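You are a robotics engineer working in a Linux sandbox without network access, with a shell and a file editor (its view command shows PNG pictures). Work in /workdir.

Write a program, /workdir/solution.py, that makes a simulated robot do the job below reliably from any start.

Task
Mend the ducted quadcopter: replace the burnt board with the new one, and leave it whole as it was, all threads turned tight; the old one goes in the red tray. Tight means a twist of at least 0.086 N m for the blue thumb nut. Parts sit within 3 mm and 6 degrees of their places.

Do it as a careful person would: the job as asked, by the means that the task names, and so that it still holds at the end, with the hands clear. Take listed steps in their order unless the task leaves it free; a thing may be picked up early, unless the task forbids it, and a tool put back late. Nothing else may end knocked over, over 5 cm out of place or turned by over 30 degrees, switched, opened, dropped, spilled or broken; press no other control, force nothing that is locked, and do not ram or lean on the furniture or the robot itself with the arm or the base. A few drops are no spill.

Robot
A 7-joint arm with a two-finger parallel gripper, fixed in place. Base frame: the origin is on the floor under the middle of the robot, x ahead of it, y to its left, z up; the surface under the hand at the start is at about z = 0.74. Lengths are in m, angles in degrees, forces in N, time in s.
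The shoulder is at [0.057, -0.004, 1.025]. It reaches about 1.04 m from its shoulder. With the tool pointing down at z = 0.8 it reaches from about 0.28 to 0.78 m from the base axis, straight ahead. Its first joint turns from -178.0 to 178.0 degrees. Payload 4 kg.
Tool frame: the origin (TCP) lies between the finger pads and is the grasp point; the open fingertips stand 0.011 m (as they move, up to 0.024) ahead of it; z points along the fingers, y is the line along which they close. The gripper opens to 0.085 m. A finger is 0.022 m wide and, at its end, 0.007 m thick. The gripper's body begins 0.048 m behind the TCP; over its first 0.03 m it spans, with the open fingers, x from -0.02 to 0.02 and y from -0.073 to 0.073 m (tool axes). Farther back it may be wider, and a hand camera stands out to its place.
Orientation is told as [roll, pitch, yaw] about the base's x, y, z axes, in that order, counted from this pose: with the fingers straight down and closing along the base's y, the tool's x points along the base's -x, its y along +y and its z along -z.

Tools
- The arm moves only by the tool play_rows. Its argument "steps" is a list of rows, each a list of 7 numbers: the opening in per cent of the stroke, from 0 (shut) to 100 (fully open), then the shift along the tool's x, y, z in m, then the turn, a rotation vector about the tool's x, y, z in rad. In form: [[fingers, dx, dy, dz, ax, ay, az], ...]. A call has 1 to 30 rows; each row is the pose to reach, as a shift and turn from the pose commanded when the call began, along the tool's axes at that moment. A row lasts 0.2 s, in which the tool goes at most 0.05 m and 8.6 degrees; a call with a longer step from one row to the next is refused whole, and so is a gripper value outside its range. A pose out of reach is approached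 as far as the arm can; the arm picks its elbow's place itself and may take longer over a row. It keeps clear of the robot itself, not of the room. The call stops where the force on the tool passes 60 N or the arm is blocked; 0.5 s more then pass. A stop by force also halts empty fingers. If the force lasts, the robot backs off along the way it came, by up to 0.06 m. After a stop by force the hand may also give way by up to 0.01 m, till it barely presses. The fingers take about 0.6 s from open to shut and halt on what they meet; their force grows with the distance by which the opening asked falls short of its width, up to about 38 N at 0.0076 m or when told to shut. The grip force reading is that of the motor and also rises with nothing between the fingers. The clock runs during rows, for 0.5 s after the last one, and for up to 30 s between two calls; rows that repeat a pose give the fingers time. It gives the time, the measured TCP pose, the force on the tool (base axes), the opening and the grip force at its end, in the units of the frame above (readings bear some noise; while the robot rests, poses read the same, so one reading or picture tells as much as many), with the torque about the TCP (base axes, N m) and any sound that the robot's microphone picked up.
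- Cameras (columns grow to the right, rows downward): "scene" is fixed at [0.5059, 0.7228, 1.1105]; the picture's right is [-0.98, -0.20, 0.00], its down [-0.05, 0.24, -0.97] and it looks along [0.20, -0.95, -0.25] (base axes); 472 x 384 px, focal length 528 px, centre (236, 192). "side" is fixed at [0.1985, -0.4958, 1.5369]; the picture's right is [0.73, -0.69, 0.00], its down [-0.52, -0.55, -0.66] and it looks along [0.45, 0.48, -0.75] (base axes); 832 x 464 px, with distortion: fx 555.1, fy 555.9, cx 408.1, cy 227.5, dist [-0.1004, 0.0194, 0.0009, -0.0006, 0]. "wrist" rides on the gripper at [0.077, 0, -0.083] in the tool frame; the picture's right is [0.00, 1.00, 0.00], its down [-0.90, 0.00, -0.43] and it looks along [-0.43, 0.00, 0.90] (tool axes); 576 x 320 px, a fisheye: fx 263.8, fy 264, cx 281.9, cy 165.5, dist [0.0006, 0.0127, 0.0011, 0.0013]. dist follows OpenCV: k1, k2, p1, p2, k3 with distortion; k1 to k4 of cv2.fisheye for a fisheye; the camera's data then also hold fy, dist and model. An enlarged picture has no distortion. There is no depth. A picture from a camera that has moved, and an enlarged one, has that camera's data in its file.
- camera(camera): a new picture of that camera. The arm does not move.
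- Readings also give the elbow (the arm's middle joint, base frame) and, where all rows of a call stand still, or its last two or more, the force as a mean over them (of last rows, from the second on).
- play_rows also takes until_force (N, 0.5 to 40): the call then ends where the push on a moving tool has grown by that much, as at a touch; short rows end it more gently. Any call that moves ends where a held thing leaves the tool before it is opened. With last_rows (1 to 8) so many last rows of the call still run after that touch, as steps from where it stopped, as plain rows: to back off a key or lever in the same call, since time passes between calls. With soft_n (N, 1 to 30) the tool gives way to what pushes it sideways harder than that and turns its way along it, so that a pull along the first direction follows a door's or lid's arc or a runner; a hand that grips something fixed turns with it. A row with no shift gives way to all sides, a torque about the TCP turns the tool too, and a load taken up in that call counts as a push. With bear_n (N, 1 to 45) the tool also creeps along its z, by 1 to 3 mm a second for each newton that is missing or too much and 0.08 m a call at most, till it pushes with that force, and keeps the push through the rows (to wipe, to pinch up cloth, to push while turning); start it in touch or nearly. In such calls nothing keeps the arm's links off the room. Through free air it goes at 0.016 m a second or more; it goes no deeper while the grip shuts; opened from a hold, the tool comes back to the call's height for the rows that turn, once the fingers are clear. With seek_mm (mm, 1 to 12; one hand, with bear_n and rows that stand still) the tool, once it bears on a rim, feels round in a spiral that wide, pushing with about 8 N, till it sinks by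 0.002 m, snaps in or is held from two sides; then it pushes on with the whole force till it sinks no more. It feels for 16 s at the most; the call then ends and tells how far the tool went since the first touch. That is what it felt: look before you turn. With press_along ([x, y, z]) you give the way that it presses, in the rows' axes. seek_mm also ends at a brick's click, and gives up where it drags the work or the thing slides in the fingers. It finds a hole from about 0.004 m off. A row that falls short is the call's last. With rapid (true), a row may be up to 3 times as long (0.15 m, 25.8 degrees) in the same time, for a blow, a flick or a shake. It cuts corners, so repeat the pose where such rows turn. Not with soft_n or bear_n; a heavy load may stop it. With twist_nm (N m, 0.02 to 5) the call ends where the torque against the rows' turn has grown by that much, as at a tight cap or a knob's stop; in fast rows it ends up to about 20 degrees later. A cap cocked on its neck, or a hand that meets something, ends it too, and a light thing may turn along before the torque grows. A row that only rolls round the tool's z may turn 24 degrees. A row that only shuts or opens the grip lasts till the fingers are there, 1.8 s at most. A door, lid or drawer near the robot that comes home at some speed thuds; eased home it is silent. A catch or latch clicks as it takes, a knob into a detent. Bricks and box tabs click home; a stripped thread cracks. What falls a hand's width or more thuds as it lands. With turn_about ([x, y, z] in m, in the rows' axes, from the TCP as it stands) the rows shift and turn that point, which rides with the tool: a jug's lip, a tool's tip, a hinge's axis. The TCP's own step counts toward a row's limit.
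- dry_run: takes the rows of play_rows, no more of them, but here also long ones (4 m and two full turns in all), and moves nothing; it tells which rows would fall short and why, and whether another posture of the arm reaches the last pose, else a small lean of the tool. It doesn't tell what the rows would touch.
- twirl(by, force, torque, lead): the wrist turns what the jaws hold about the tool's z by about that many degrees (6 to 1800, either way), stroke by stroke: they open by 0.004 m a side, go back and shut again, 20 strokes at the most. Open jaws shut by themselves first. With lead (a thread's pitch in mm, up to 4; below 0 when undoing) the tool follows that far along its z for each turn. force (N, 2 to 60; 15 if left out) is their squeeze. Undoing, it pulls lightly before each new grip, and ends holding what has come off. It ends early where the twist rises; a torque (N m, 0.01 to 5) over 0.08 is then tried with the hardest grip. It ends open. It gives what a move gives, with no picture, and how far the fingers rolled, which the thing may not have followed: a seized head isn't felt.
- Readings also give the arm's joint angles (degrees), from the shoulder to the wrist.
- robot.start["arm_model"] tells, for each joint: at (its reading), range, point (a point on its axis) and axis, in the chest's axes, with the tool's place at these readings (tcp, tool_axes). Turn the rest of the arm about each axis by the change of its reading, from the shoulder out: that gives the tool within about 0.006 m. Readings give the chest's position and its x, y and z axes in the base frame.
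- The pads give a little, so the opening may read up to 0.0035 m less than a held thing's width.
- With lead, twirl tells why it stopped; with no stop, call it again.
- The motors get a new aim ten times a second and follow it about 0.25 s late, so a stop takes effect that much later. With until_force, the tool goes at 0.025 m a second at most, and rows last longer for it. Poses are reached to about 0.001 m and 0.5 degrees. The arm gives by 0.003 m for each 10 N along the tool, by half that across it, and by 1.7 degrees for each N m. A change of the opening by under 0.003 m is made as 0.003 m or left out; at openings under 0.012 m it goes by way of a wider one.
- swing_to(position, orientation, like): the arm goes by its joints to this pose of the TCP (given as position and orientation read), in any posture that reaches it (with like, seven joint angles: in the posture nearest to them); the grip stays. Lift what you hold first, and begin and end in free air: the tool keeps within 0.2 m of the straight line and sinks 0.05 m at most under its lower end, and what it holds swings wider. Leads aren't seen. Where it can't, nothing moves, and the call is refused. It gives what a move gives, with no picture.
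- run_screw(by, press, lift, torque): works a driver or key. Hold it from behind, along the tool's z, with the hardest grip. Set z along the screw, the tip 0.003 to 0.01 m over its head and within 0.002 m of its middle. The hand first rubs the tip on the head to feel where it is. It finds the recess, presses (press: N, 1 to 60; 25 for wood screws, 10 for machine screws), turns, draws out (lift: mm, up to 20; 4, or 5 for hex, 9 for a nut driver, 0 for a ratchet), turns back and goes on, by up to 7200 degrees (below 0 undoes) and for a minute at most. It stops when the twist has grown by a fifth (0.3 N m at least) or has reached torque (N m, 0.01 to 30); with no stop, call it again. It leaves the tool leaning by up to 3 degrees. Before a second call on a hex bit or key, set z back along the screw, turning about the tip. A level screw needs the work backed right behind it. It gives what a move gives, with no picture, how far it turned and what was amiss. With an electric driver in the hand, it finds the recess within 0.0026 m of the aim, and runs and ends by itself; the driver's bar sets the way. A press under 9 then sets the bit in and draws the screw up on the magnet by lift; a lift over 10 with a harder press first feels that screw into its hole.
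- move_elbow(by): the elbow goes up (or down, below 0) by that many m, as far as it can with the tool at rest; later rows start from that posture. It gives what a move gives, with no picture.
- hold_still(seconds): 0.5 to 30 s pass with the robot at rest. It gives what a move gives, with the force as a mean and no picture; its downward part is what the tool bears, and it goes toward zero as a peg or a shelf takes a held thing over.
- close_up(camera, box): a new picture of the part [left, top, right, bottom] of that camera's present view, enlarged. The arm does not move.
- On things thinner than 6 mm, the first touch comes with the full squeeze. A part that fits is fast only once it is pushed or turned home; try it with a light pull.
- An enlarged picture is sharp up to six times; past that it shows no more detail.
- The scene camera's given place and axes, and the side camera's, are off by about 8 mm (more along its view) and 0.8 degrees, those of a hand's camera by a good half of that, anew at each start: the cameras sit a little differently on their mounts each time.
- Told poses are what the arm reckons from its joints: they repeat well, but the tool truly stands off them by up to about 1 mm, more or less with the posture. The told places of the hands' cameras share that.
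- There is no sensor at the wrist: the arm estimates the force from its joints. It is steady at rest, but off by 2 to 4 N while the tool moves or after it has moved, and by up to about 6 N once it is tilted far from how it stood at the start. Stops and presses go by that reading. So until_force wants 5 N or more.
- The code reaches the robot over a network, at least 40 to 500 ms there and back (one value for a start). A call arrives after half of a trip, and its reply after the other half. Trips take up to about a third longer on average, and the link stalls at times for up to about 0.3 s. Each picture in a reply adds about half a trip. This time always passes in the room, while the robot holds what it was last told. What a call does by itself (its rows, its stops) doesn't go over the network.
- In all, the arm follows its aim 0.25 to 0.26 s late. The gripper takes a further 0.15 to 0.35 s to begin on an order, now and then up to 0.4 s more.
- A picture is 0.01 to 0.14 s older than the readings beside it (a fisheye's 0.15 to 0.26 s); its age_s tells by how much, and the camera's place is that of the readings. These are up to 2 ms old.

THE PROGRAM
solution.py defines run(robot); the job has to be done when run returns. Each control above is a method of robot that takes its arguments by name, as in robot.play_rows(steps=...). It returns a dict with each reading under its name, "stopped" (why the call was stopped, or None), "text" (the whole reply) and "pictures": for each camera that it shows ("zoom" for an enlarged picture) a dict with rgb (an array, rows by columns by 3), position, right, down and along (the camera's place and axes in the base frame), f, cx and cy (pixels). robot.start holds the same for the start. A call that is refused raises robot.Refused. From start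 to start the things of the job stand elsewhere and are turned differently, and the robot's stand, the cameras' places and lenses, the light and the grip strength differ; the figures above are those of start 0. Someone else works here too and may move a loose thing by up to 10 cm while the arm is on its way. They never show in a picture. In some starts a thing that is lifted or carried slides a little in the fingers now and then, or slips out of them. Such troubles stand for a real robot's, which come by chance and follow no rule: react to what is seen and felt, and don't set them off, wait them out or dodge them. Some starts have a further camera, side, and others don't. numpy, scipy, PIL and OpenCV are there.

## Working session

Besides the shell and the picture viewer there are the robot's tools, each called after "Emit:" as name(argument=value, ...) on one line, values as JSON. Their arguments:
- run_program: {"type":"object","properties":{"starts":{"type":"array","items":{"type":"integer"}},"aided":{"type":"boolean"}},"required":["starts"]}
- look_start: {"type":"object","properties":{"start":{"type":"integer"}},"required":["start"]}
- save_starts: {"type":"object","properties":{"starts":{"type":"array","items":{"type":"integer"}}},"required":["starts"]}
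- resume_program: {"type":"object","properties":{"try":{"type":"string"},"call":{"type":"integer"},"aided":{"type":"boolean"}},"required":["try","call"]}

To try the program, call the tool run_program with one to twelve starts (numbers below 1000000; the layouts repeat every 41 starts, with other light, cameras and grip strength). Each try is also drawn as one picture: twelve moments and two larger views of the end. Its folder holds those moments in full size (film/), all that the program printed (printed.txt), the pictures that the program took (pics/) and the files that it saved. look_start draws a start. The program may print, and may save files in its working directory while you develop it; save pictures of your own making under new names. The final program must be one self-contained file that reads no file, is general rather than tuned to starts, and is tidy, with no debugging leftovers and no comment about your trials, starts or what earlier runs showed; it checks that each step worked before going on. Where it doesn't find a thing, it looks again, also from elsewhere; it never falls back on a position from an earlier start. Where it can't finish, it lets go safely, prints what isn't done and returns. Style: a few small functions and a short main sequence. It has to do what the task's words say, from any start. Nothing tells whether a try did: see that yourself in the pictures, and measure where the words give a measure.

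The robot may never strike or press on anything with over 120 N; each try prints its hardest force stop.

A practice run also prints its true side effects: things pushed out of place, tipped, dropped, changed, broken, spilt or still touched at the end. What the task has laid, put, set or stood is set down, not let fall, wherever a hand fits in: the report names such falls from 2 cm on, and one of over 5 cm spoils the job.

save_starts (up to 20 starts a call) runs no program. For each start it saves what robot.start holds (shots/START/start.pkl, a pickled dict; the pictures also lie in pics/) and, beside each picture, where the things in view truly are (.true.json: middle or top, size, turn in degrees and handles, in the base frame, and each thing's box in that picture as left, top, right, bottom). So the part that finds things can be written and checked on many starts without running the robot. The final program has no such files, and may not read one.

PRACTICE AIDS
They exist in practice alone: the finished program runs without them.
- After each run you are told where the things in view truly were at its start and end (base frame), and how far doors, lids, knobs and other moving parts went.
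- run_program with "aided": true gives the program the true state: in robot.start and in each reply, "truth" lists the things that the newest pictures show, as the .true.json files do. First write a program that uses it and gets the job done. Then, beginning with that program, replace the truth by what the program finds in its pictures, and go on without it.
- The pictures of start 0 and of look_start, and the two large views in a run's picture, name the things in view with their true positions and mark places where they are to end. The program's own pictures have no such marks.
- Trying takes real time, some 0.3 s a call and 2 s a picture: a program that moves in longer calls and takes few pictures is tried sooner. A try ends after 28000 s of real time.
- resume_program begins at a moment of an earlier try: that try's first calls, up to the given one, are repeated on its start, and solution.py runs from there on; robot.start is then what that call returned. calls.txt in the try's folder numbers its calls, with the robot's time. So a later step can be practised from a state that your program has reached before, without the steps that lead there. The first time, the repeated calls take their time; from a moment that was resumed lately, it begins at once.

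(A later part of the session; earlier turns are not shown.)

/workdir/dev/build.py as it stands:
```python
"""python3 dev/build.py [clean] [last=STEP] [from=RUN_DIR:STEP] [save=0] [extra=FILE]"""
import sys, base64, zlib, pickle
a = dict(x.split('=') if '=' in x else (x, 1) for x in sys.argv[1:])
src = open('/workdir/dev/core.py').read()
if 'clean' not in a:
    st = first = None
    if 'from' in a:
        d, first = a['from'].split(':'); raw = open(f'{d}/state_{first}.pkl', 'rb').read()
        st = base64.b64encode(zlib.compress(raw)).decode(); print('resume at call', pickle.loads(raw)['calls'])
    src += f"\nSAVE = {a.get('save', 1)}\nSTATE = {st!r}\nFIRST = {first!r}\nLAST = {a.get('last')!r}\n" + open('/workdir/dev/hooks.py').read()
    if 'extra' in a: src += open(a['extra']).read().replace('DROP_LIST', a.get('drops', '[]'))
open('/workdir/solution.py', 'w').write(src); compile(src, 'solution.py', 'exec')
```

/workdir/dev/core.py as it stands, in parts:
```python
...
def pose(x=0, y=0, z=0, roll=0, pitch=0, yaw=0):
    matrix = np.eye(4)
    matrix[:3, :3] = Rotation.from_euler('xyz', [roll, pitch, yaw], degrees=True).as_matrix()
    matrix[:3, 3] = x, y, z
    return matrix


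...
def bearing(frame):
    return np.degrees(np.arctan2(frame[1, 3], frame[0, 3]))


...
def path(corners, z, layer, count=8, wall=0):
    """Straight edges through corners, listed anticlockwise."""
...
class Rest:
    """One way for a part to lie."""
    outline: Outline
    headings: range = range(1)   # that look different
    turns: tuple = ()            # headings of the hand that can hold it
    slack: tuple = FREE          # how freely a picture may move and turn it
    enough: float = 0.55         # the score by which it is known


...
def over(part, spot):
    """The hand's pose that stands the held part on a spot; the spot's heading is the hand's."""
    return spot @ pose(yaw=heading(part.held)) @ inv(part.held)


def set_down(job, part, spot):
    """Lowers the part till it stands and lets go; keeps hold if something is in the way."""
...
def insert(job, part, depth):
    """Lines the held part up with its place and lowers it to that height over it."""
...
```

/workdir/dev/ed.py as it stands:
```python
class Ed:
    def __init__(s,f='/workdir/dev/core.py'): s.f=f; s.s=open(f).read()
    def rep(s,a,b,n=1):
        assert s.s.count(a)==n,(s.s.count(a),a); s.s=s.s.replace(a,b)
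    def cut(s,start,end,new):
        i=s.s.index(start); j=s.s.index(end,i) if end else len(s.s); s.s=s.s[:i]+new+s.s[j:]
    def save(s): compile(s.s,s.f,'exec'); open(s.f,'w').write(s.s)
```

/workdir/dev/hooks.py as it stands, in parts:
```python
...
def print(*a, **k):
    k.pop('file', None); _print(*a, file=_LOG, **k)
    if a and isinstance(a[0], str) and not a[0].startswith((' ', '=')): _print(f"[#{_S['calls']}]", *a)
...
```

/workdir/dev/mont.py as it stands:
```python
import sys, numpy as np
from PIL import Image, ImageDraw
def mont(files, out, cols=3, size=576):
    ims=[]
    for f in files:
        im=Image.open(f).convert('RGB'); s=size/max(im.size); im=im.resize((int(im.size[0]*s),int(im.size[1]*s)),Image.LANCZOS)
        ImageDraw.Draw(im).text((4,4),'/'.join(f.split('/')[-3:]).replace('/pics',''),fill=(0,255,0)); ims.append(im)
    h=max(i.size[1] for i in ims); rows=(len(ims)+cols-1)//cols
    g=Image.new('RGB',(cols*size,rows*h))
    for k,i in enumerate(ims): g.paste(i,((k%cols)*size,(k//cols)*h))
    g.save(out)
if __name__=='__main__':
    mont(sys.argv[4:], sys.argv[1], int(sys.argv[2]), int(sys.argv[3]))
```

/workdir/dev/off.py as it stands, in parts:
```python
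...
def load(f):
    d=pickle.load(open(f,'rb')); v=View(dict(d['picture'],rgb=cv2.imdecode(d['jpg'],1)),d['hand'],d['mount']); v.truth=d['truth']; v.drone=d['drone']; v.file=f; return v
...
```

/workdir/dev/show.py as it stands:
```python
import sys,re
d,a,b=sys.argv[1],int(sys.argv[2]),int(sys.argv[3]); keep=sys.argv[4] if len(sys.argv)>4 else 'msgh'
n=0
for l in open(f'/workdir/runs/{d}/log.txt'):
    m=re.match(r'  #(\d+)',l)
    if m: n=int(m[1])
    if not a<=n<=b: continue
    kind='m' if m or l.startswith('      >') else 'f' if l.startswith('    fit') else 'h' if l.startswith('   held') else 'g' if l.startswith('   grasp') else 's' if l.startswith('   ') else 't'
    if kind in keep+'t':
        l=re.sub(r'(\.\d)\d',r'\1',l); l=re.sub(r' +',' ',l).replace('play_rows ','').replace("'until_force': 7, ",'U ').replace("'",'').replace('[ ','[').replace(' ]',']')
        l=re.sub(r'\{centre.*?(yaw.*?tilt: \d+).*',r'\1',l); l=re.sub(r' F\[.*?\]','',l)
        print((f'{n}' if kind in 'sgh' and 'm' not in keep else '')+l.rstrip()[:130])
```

Emit:
resume_program(try="runs/014_start10", call=42, aided=true)

```text
start 10: the program ran to its end; ended at 777 s after 299 calls; force stops 0; side effects: rp canopy is still touched; picture: runs/020_start10/film.png
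truly, at the start (base frame, m): new board middle [0.576, 0.322, 0.744], turned 8.0 degrees; orange canopy middle [0.713, 0.085, 0.802], turned -90.0 degrees; blue thumb nut middle [0.772, 0.085, 0.797], turned -90.0 degrees; red tray top [0.67, -0.165, 0.743], turned -90.0 degrees; red tray middle [0.67, -0.165, 0.752], turned -90.0 degrees
truly, at the end (base frame, m): new board middle [0.576, 0.322, 0.744], turned 8.0 degrees; orange canopy middle [0.494, -0.232, 0.756], turned 65.0 degrees; blue thumb nut middle [0.55, 0.085, 0.747], turned -103.0 degrees; burnt board middle [0.71, 0.085, 0.791], turned -90.0 degrees; red tray top [0.67, -0.165, 0.743], turned -90.0 degrees; red tray middle [0.67, -0.165, 0.752], turned -90.0 degrees
[#58] INJECTED drop of canopy near 70: [([-68.0, -51.0, 14.0], 5)] 58
[#59] remove_canopy: the part slipped out of the fingers
[#87] INJECTED drop of canopy near 110: [([-215.0, -154.0, -35.0], 175)] 87
[#88] remove_canopy: the part slipped out of the fingers
[#140] remove_canopy: there is no room for the canopy
[#155] remove_canopy: there is no room for the canopy
[#170] remove_canopy: there is no room for the canopy
[#185] remove_canopy: there is no room for the canopy
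[#200] remove_canopy: there is no room for the canopy
[#215] remove_canopy: there is no room for the canopy
[#230] let_go: there is no room for the canopy
[#245] let_go: there is no room for the canopy
[#261] let_go: there is no room for the canopy
[#277] let_go: there is no room for the canopy
[#293] let_go: there is no room for the canopy
[#309] let_go: there is no room for the canopy
[#325] let_go: there is no room for the canopy
[#341] let_go: there is no room for the canopy
[#341] Not done: remove_canopy, remove_old_board, fit_new_board, fit_canopy, tighten_nut
```

```bash
cd /workdir; python3 dev/show.py 020_start10 88 112 sh | head -12; python3 - <<'E'
import sys; sys.path.insert(0,'/workdir/dev')
from ed import Ed
e=Ed(); rep,cut=e.rep,e.cut
rep("def set_down(job, part, spot):","def set_down(job, part, spot, early=5):")
rep("over(part, spot)[2, 3] > 5:","over(part, spot)[2, 3] > early:")
rep('''    for _ in range(3):
        for frame, radius in taken:''','''    for early in (5, 5, 60):
        for frame, radius in taken:''')
rep("pose(yaw=bearing(spot) + turn)):","pose(yaw=bearing(spot) + turn), early):")
rep('''keeps hold if something is in the way."""''','''keeps hold if it touches too early."""''')
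e.save()
E
python3 dev/build.py from=runs/014_start10:remove_old_board extra=dev/x2.py "drops=[('old',45,25),('old',85,25),('old',195,25),('new',100,25),('new',65,25),('new',35,25),('canopy',50,25)]"
```

```text
remove_canopy: the part slipped out of the fingers
92 canopy NOT seen rest0 yaw: -62.0, tilt: 175
92 canopy NOT seen rest0 yaw: -62.0, tilt: 175
96 canopy NOT seen rest0 yaw: -62.0, tilt: 175
99 canopy NOT seen rest0 yaw: -62.0, tilt: 175
102 canopy NOT seen rest0 yaw: -62.0, tilt: 175
105 canopy NOT seen rest0 yaw: -62.0, tilt: 175
108 canopy NOT seen rest0 yaw: -62.0, tilt: 175
108 canopy NOT seen rest0 yaw: -62.0, tilt: 175
112 canopy seen rest0 [495.2 -68.5 742.1 -8.0 -6.9 -150.4] yaw: -62.0, tilt: 175
resume at call 60
```

Emit:
resume_program(try="runs/014_start10", call=60, aided=true)

```text
start 10: the program ran to its end; ended at 652 s after 315 calls; force stops 0; side effects: none; picture: runs/021_start10/film.png
truly, at the start (base frame, m): new board middle [0.576, 0.322, 0.744], turned 8.0 degrees; orange canopy middle [0.713, 0.085, 0.802], turned -90.0 degrees; blue thumb nut middle [0.772, 0.085, 0.797], turned -90.0 degrees; red tray top [0.67, -0.165, 0.743], turned -90.0 degrees; red tray middle [0.67, -0.165, 0.752], turned -90.0 degrees
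truly, at the end (base frame, m): 
[#76] INJECTED drop of burnt board near 45: [([-5.0, -46.0, 2.0], 3)] 76
[#77] remove_old_board: the part slipped out of the fingers
[#104] INJECTED drop of burnt board near 85: [] 104
[#105] remove_old_board: the part slipped out of the fingers
[#149] remove_old_board: the burnt board is nowhere to be seen
[#195] remove_old_board: the burnt board is nowhere to be seen
[#240] remove_old_board: the burnt board is nowhere to be seen
[#284] remove_old_board: the burnt board is nowhere to be seen
[#328] remove_old_board: the burnt board is nowhere to be seen
[#372] remove_old_board: the burnt board is nowhere to be seen
[#375] Not done: remove_old_board, fit_new_board, fit_canopy, tighten_nut
```

```bash
cd /workdir; python3 dev/show.py 021_start10 104 118 sf | head -24; ls runs/021_start10/o1[01]*.jpg | tr '\n' ' '; python3 - <<'E'
import sys; sys.path.insert(0,'/workdir/dev')
from mont import mont
import glob
mont(sorted(glob.glob('/workdir/runs/021_start10/o1[01]*.jpg'))[1:7],'/workdir/pics/m.png',3,420)
E
```

```text
remove_old_board: the part slipped out of the fingers
 fit v110 n152 q0.0 [0.0, 0.0] res0.18 at [-47.2 -215.1 -45.6 1.6 0.4 -0.3] moved [-0.7 -1.3 1.1 1.6 0.4 0.6]
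109 burnt board NOT seen rest0 yaw: -91.0, tilt: 3
 fit v114 n152 q0.6 [0.6, 1.0] res0.01 at [-133.7 235.6 -48.1 0.0 0.7 97.6] moved [1.1 0.4 -1.3 0.0 0.7 -0.7]
 fit v114 n152 q0.0 [0.6, 0.0] res0.08 at [-133.6 235.4 -48.1 -1.7 -0.1 -172.3] moved [0.3 -0.9 -1.3 -1.7 -0.1 -0.7]
 fit v114 n152 q0.0 [0.6, 0.0] res0.07 at [-133.7 235.4 -48.1 -0.1 1.7 -82.3] moved [-0.9 -0.3 -1.3 -0.1 1.7 -0.7]
 fit v114 n152 q0.1 [0.6, 0.1] res0.01 at [-133.6 235.3 -47.9 1.7 0.1 7.7] moved [-0.3 0.8 -1.1 1.7 0.1 -0.6]
112 burnt board NOT seen rest0 yaw: -91.0, tilt: 3
 fit v115 n152 q0.0 [0.0, 0.0] res0.18 at [-148.2 -16.8 -46.9 0.2 -0.3 -6.8] moved [0.4 -0.7 -0.1 0.2 -0.3 -0.2]
 fit v115 n152 q0.0 [0.0, 0.2] res0.08 at [-180.5 -11.3 -46.6 -2.8 0.2 -122.6] moved [0.5 1.6 0.1 -2.8 0.2 3.9]
 fit v115 n152 q0.0 [0.0, 0.0] res0.23 at [-154.8 -20.3 -46.8 0.5 0.6 -26.1] moved [0.3 -1.2 -0.0 0.5 0.6 0.4]
 fit v115 n152 q0.0 [0.0, 0.2] res0.03 at [-180.1 10.7 -46.6 -0.4 -0.3 177.7] moved [-0.3 0.3 0.1 -0.4 -0.3 -0.7]
112 burnt board NOT seen rest0 yaw: -91.0, tilt: 3
 fit v118 n152 q0.6 [0.6, 1.0] res0.08 at [-134.6 237.6 -47.2 0.2 0.4 97.6] moved [0.5 -0.1 -0.4 0.2 0.4 -1.0]
 fit v118 n152 q0.0 [0.7, 0.0] res0.15 at [-134.6 237.9 -47.8 2.2 0.0 7.5] moved [0.1 0.7 -1.0 2.2 0.0 -1.1]
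 fit v118 n152 q0.1 [0.7, 0.1] res0.15 at [-134.6 238.0 -48.0 -2.2 -0.1 -172.4] moved [-0.1 -0.9 -1.2 -2.2 -0.1 -1.1]
 fit v118 n152 q0.2 [0.3, 0.2] res0.14 at [-136.9 235.6 -45.2 -1.3 5.9 105.8] moved [-2.6 0.2 1.5 -1.3 5.9 -2.9]
116 burnt board NOT seen rest0 yaw: -91.0, tilt: 3
 fit v119 n152 q0.1 [0.1, 0.7] res0.07 at [-748.3 511. -46.5 4.1 -0.9 47.3] moved [0.7 -0.3 0.2 4.1 -0.9 -5.1]
 fit v119 n152 q0.0 [0.0, 0.4] res0.18 at [-748.9 489.6 -46.9 0.6 3.9 -57.3] moved [0.0 0.1 -0.1 0.6 3.9 0.1]
 fit v119 n152 q0.0 [0.0, 0.6] res0.26 at [-750.8 488.2 -47.3 3.2 7.1 -69.8] moved [0.4 0.1 -0.5 3.2 7.1 -2.3]
 fit v119 n152 q0.0 [0.0, 0.6] res0.22 at [-762.9 484.0 -46.8 4.0 -2.9 12.5] moved [0.2 0.3 -0.0 4.0 -2.9 -0.0]
116 burnt board NOT seen rest0 yaw: -91.0, tilt: 3
 fit v120 n152 q0.0 [0.0, 0.2] res0.08 at [-154.5 23.4 -47.2 1.3 0.0 100.3] moved [-1.1 -0.0 -0.4 1.3 0.0 -3.2]
runs/021_start10/o110.jpg runs/021_start10/o114.jpg runs/021_start10/o115.jpg runs/021_start10/o118.jpg runs/021_start10/o119.jpg 
```

View /workdir/pics/m.png

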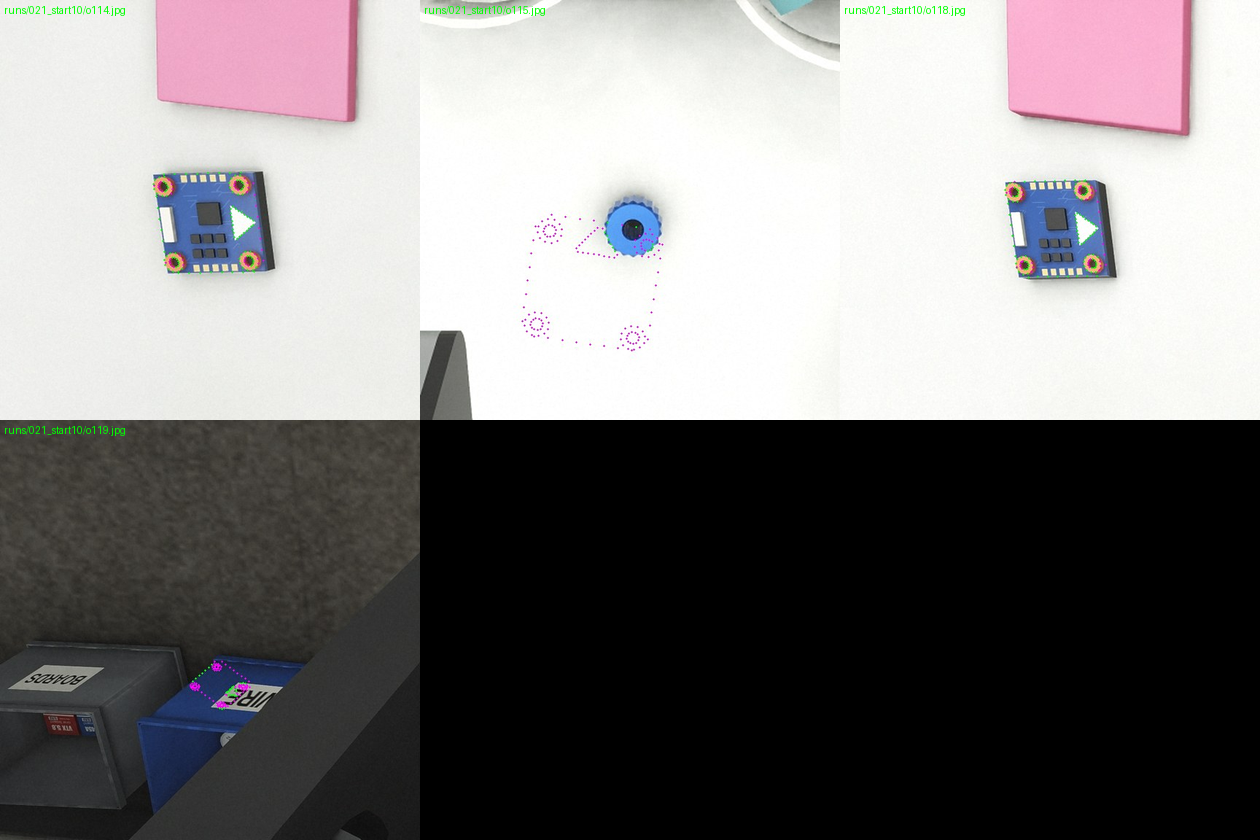

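```bash
cd /workdir; python3 - <<'E'
import sys; sys.path.insert(0,'/workdir/dev')
from off import *
a=load('runs/021_start10/v117.pkl').lens['rgb']; b=load('runs/021_start10/v113.pkl').lens['rgb']
s=sorted(glob.glob('runs/021_start10/pics/*side.png'))[-1]; c=np.array(Image.open(s).convert('RGB'))
print(s,c.shape)
Image.fromarray(np.hstack([cv2.resize(a,(864,480)),cv2.resize(c[150:400,330:640],(595,480))])).save('pics/m.png')
E
```

```text
runs/021_start10/pics/123_side.png (464, 832, 3)
```

View /workdir/pics/m.png

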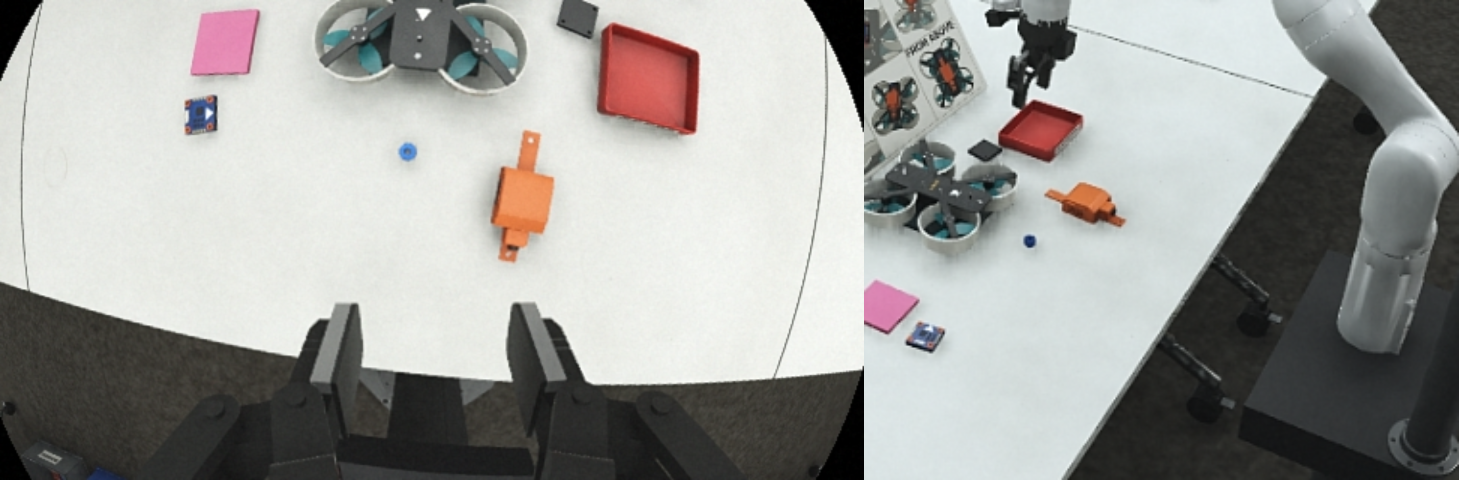

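```bash
cd /workdir; sed -i 's/enough: float = 0.55 /enough: float = 0.5  /' dev/core.py; python3 dev/build.py
```

```text
(no output)
```

Emit:
run_program(starts=[6,20,28,3,16,9,7,18,19,21,22,25], aided=true)

```text
start 6: the program ran to its end; ended at 654 s after 181 calls; force stops 0; side effects: none; picture: runs/022_start6/film.png
truly, at the start (base frame, m): new board middle [0.728, -0.05, 0.744], turned 176.0 degrees; orange canopy middle [0.613, 0.035, 0.802], turned -90.0 degrees; blue thumb nut middle [0.672, 0.035, 0.797], turned -90.0 degrees; red tray top [0.57, -0.215, 0.743], turned -90.0 degrees; red tray middle [0.57, -0.215, 0.752], turned -90.0 degrees; antistatic pad middle [0.56, 0.255, 0.744], turned -90.0 degrees
truly, at the end (base frame, m): new board middle [0.61, 0.035, 0.791], turned -90.0 degrees; orange canopy middle [0.614, 0.035, 0.802], turned -90.0 degrees; blue thumb nut middle [0.672, 0.035, 0.797], turned 92.0 degrees; burnt board middle [0.569, -0.216, 0.748], turned -90.0 degrees; red tray top [0.57, -0.215, 0.743], turned -90.0 degrees; antistatic pad middle [0.56, 0.255, 0.744], turned -90.0 degrees; red tray middle [0.57, -0.215, 0.752], turned -90.0 degrees; leaflet middle [0.893, -0.005, 0.873], turned -91.0 degrees
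[#181] The quadcopter is mended.

start 20: the program ran to its end; ended at 694 s after 168 calls; force stops 0; side effects: none; picture: runs/022_start20/film.png
truly, at the start (base frame, m): new board middle [0.358, -0.573, 0.744], turned 134.0 degrees; orange canopy middle [0.235, -0.613, 0.802], turned 180.0 degrees; blue thumb nut middle [0.235, -0.672, 0.797], turned 180.0 degrees; red tray top [-0.015, -0.57, 0.743], turned 180.0 degrees; red tray middle [-0.015, -0.57, 0.752], turned 180.0 degrees
truly, at the end (base frame, m): new board middle [0.235, -0.611, 0.791], turned -180.0 degrees; orange canopy middle [0.235, -0.613, 0.802], turned 180.0 degrees; blue thumb nut middle [0.235, -0.672, 0.797], turned 175.0 degrees; burnt board middle [-0.015, -0.569, 0.748], turned -180.0 degrees; red tray top [-0.015, -0.57, 0.743], turned 180.0 degrees; red tray middle [-0.015, -0.57, 0.752], turned 180.0 degrees; antistatic pad middle [0.455, -0.56, 0.744], turned 180.0 degrees
[#168] The quadcopter is mended.

start 28: the program ran to its end; ended at 683 s after 188 calls; force stops 0; side effects: none; picture: runs/022_start28/film.png
truly, at the start (base frame, m): new board middle [0.646, 0.094, 0.744], turned 154.0 degrees; orange canopy middle [0.663, -0.015, 0.802], turned -90.0 degrees; blue thumb nut middle [0.722, -0.015, 0.797], turned -90.0 degrees; red tray top [0.62, -0.265, 0.743], turned -90.0 degrees; antistatic pad middle [0.61, 0.205, 0.744], turned -90.0 degrees
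truly, at the end (base frame, m): new board middle [0.66, -0.015, 0.791], turned -90.0 degrees; orange canopy middle [0.663, -0.014, 0.802], turned -90.0 degrees; blue thumb nut middle [0.722, -0.015, 0.797], turned -114.0 degrees; burnt board middle [0.618, -0.265, 0.748], turned -90.0 degrees; red tray top [0.62, -0.265, 0.743], turned -90.0 degrees; antistatic pad middle [0.61, 0.205, 0.744], turned -90.0 degrees; red tray middle [0.62, -0.265, 0.752], turned -90.0 degrees; leaflet middle [0.88, -0.086, 0.873], turned -85.0 degrees
[#188] The quadcopter is mended.

start 3: the program ran to its end; ended at 675 s after 179 calls; force stops 0; side effects: none; picture: runs/022_start3/film.png
truly, at the start (base frame, m): new board middle [0.649, 0.015, 0.744], turned 149.0 degrees; orange canopy middle [0.613, -0.115, 0.802], turned -90.0 degrees; blue thumb nut middle [0.672, -0.115, 0.797], turned -90.0 degrees; red tray top [0.57, -0.365, 0.743], turned -90.0 degrees; antistatic pad middle [0.56, 0.105, 0.744], turned -90.0 degrees
truly, at the end (base frame, m): new board middle [0.61, -0.115, 0.791], turned -90.0 degrees; orange canopy middle [0.614, -0.114, 0.802], turned -90.0 degrees; blue thumb nut middle [0.672, -0.115, 0.797], turned -105.0 degrees; burnt board middle [0.57, -0.365, 0.748], turned -90.0 degrees; red tray top [0.57, -0.365, 0.743], turned -90.0 degrees; antistatic pad middle [0.56, 0.105, 0.744], turned -90.0 degrees; leaflet middle [0.826, -0.119, 0.873], turned -87.0 degrees; red tray middle [0.57, -0.365, 0.752], turned -90.0 degrees
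[#179] The quadcopter is mended.

start 16: the program ran to its end; ended at 668 s after 171 calls; force stops 0; side effects: none; picture: runs/022_start16/film.png
truly, at the start (base frame, m): new board middle [0.685, -0.039, 0.744], turned 85.0 degrees; orange canopy middle [0.713, 0.085, 0.802], turned -90.0 degrees; blue thumb nut middle [0.772, 0.085, 0.797], turned -90.0 degrees; red tray top [0.67, -0.165, 0.743], turned -90.0 degrees
truly, at the end (base frame, m): new board middle [0.711, 0.085, 0.791], turned -90.0 degrees; orange canopy middle [0.714, 0.085, 0.802], turned -90.0 degrees; blue thumb nut middle [0.772, 0.085, 0.797], turned -84.0 degrees; burnt board middle [0.669, -0.165, 0.748], turned -90.0 degrees; red tray top [0.67, -0.165, 0.743], turned -90.0 degrees; red tray middle [0.67, -0.165, 0.752], turned -90.0 degrees; antistatic pad middle [0.66, 0.305, 0.744], turned -90.0 degrees
[#171] The quadcopter is mended.

start 9: the program ran to its end; ended at 686 s after 168 calls; force stops 0; side effects: none; picture: runs/022_start9/film.png
truly, at the start (base frame, m): new board middle [0.572, 0.017, 0.75], turned -155.0 degrees; orange canopy middle [0.663, -0.115, 0.802], turned -90.0 degrees; blue thumb nut middle [0.722, -0.115, 0.797], turned -90.0 degrees; red tray top [0.62, -0.365, 0.743], turned -90.0 degrees; antistatic pad middle [0.599, 0.063, 0.744], turned -104.0 degrees
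truly, at the end (base frame, m): new board middle [0.66, -0.115, 0.791], turned -90.0 degrees; orange canopy middle [0.664, -0.115, 0.802], turned -90.0 degrees; blue thumb nut middle [0.722, -0.115, 0.797], turned -88.0 degrees; burnt board middle [0.619, -0.365, 0.748], turned -90.0 degrees; red tray top [0.62, -0.365, 0.743], turned -90.0 degrees; antistatic pad middle [0.599, 0.063, 0.744], turned -104.0 degrees; red tray middle [0.62, -0.365, 0.752], turned -90.0 degrees
[#168] The quadcopter is mended.

start 7: the program ran to its end; ended at 795 s after 432 calls; force stops 0; side effects: none; picture: runs/022_start7/film.png
truly, at the start (base frame, m): new board middle [0.604, 0.156, 0.744], turned -174.0 degrees; orange canopy middle [0.613, 0.035, 0.802], turned -90.0 degrees; blue thumb nut middle [0.672, 0.035, 0.797], turned -90.0 degrees; red tray top [0.57, -0.215, 0.743], turned -90.0 degrees; red tray middle [0.57, -0.215, 0.752], turned -90.0 degrees
truly, at the end (base frame, m): new board middle [0.593, 0.12, 0.76], turned 39.0 degrees; orange canopy middle [0.417, -0.081, 0.755], turned -101.0 degrees; blue thumb nut middle [0.451, 0.036, 0.747], turned 97.0 degrees; burnt board middle [0.57, -0.215, 0.748], turned -90.0 degrees; red tray top [0.57, -0.215, 0.743], turned -90.0 degrees; red tray middle [0.57, -0.215, 0.752], turned -90.0 degrees
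[#97] fit_new_board: the part slipped out of the fingers
[#145] fit_new_board: the new board is nowhere to be seen
[#194] fit_new_board: the new board is nowhere to be seen
[#240] fit_new_board: the new board is nowhere to be seen
[#288] fit_new_board: the new board is nowhere to be seen
[#336] fit_new_board: the new board is nowhere to be seen
[#384] fit_new_board: the new board is nowhere to be seen
[#429] fit_new_board: the new board is nowhere to be seen
[#432] Not done: fit_new_board, fit_canopy, tighten_nut

start 18: the program ran to its end; ended at 688 s after 180 calls; force stops 0; side effects: none; picture: runs/022_start18/film.png
truly, at the start (base frame, m): new board middle [0.717, 0.107, 0.751], turned -128.0 degrees; orange canopy middle [0.663, -0.065, 0.802], turned -90.0 degrees; blue thumb nut middle [0.722, -0.065, 0.797], turned -90.0 degrees; red tray top [0.62, -0.315, 0.743], turned -90.0 degrees; antistatic pad middle [0.675, 0.125, 0.744], turned -88.0 degrees
truly, at the end (base frame, m): new board middle [0.66, -0.065, 0.791], turned -90.0 degrees; orange canopy middle [0.663, -0.065, 0.802], turned -90.0 degrees; blue thumb nut middle [0.722, -0.065, 0.797], turned -87.0 degrees; burnt board middle [0.62, -0.315, 0.748], turned -90.0 degrees; red tray top [0.62, -0.315, 0.743], turned -90.0 degrees; antistatic pad middle [0.675, 0.125, 0.744], turned -88.0 degrees; red tray middle [0.62, -0.315, 0.752], turned -90.0 degrees
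[#180] The quadcopter is mended.

start 19: the program ran to its end; ended at 757 s after 256 calls; force stops 0; side effects: none; picture: runs/022_start19/film.png
truly, at the start (base frame, m): new board middle [0.459, 0.153, 0.75], turned -37.0 degrees; orange canopy middle [0.613, 0.035, 0.802], turned -90.0 degrees; blue thumb nut middle [0.672, 0.035, 0.797], turned -90.0 degrees; red tray top [0.57, -0.215, 0.743], turned -90.0 degrees; red tray middle [0.57, -0.215, 0.752], turned -90.0 degrees
truly, at the end (base frame, m): new board middle [0.61, 0.035, 0.791], turned -90.0 degrees; orange canopy middle [0.613, 0.035, 0.802], turned -90.0 degrees; blue thumb nut middle [0.672, 0.035, 0.797], turned 117.0 degrees; burnt board middle [0.571, -0.216, 0.748], turned -90.0 degrees; red tray top [0.57, -0.215, 0.743], turned -90.0 degrees; antistatic pad middle [0.505, 0.17, 0.744], turned -52.0 degrees; red tray middle [0.57, -0.215, 0.752], turned -90.0 degrees; leaflet middle [0.856, -0.028, 0.873], turned -103.0 degrees
[#72] remove_canopy: stopped in row 8: the held thing left the tool; the commanded pose is now the measured one
[#73] remove_canopy: the part slipped out of the fingers
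[#180] tighten_nut: the nut does not go into its place
[#206] tighten_nut: the nut does not go into its place
[#256] The quadcopter is mended.

start 21: the program ran to its end; ended at 700 s after 171 calls; force stops 0; side effects: none; picture: runs/022_start21/film.png
truly, at the start (base frame, m): new board middle [0.657, 0.148, 0.744], turned 35.0 degrees; orange canopy middle [0.663, -0.015, 0.802], turned -90.0 degrees; blue thumb nut middle [0.722, -0.015, 0.797], turned -90.0 degrees; red tray top [0.62, -0.265, 0.743], turned -90.0 degrees; red tray middle [0.62, -0.265, 0.752], turned -90.0 degrees
truly, at the end (base frame, m): new board middle [0.66, -0.015, 0.791], turned -90.0 degrees; orange canopy middle [0.663, -0.015, 0.802], turned -91.0 degrees; blue thumb nut middle [0.722, -0.015, 0.797], turned -75.0 degrees; burnt board middle [0.619, -0.266, 0.748], turned -90.0 degrees; red tray top [0.62, -0.265, 0.743], turned -90.0 degrees; antistatic pad middle [0.61, 0.205, 0.744], turned -90.0 degrees; red tray middle [0.62, -0.265, 0.752], turned -90.0 degrees
[#171] The quadcopter is mended.

start 22: the program ran to its end; ended at 712 s after 183 calls; force stops 0; side effects: none; picture: runs/022_start22/film.png
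truly, at the start (base frame, m): new board middle [0.746, 0.142, 0.744], turned -115.0 degrees; orange canopy middle [0.663, -0.015, 0.802], turned -90.0 degrees; blue thumb nut middle [0.722, -0.015, 0.797], turned -90.0 degrees; red tray top [0.62, -0.265, 0.743], turned -90.0 degrees; red tray middle [0.62, -0.265, 0.752], turned -90.0 degrees
truly, at the end (base frame, m): new board middle [0.66, -0.015, 0.791], turned -90.0 degrees; orange canopy middle [0.663, -0.015, 0.802], turned -90.0 degrees; blue thumb nut middle [0.722, -0.015, 0.797], turned -112.0 degrees; burnt board middle [0.619, -0.266, 0.748], turned -90.0 degrees; red tray top [0.62, -0.265, 0.743], turned -90.0 degrees; antistatic pad middle [0.61, 0.205, 0.744], turned -90.0 degrees; red tray middle [0.62, -0.265, 0.752], turned -90.0 degrees
[#183] The quadcopter is mended.

start 25: the program ran to its end; ended at 746 s after 207 calls; force stops 0; side effects: none; picture: runs/022_start25/film.png
truly, at the start (base frame, m): new board middle [0.609, 0.292, 0.744], turned -84.0 degrees; orange canopy middle [0.663, -0.015, 0.802], turned -90.0 degrees; blue thumb nut middle [0.722, -0.015, 0.797], turned -90.0 degrees; red tray top [0.62, -0.265, 0.743], turned -90.0 degrees; antistatic pad middle [0.61, 0.205, 0.744], turned -90.0 degrees
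truly, at the end (base frame, m): new board middle [0.66, -0.015, 0.791], turned -90.0 degrees; orange canopy middle [0.663, -0.015, 0.802], turned -90.0 degrees; blue thumb nut middle [0.722, -0.015, 0.797], turned -66.0 degrees; burnt board middle [0.62, -0.266, 0.748], turned -90.0 degrees; red tray top [0.62, -0.266, 0.743], turned -90.0 degrees; antistatic pad middle [0.61, 0.205, 0.744], turned -90.0 degrees; red tray middle [0.62, -0.266, 0.752], turned -90.0 degrees; leaflet middle [0.868, -0.108, 0.873], turned -85.0 degrees
[#76] remove_old_board: stopped in row 8: the held thing left the tool; the commanded pose is now the measured one
[#77] remove_old_board: the part slipped out of the fingers
[#117] fit_new_board: the part slipped out of the fingers
[#207] The quadcopter is mended.
```

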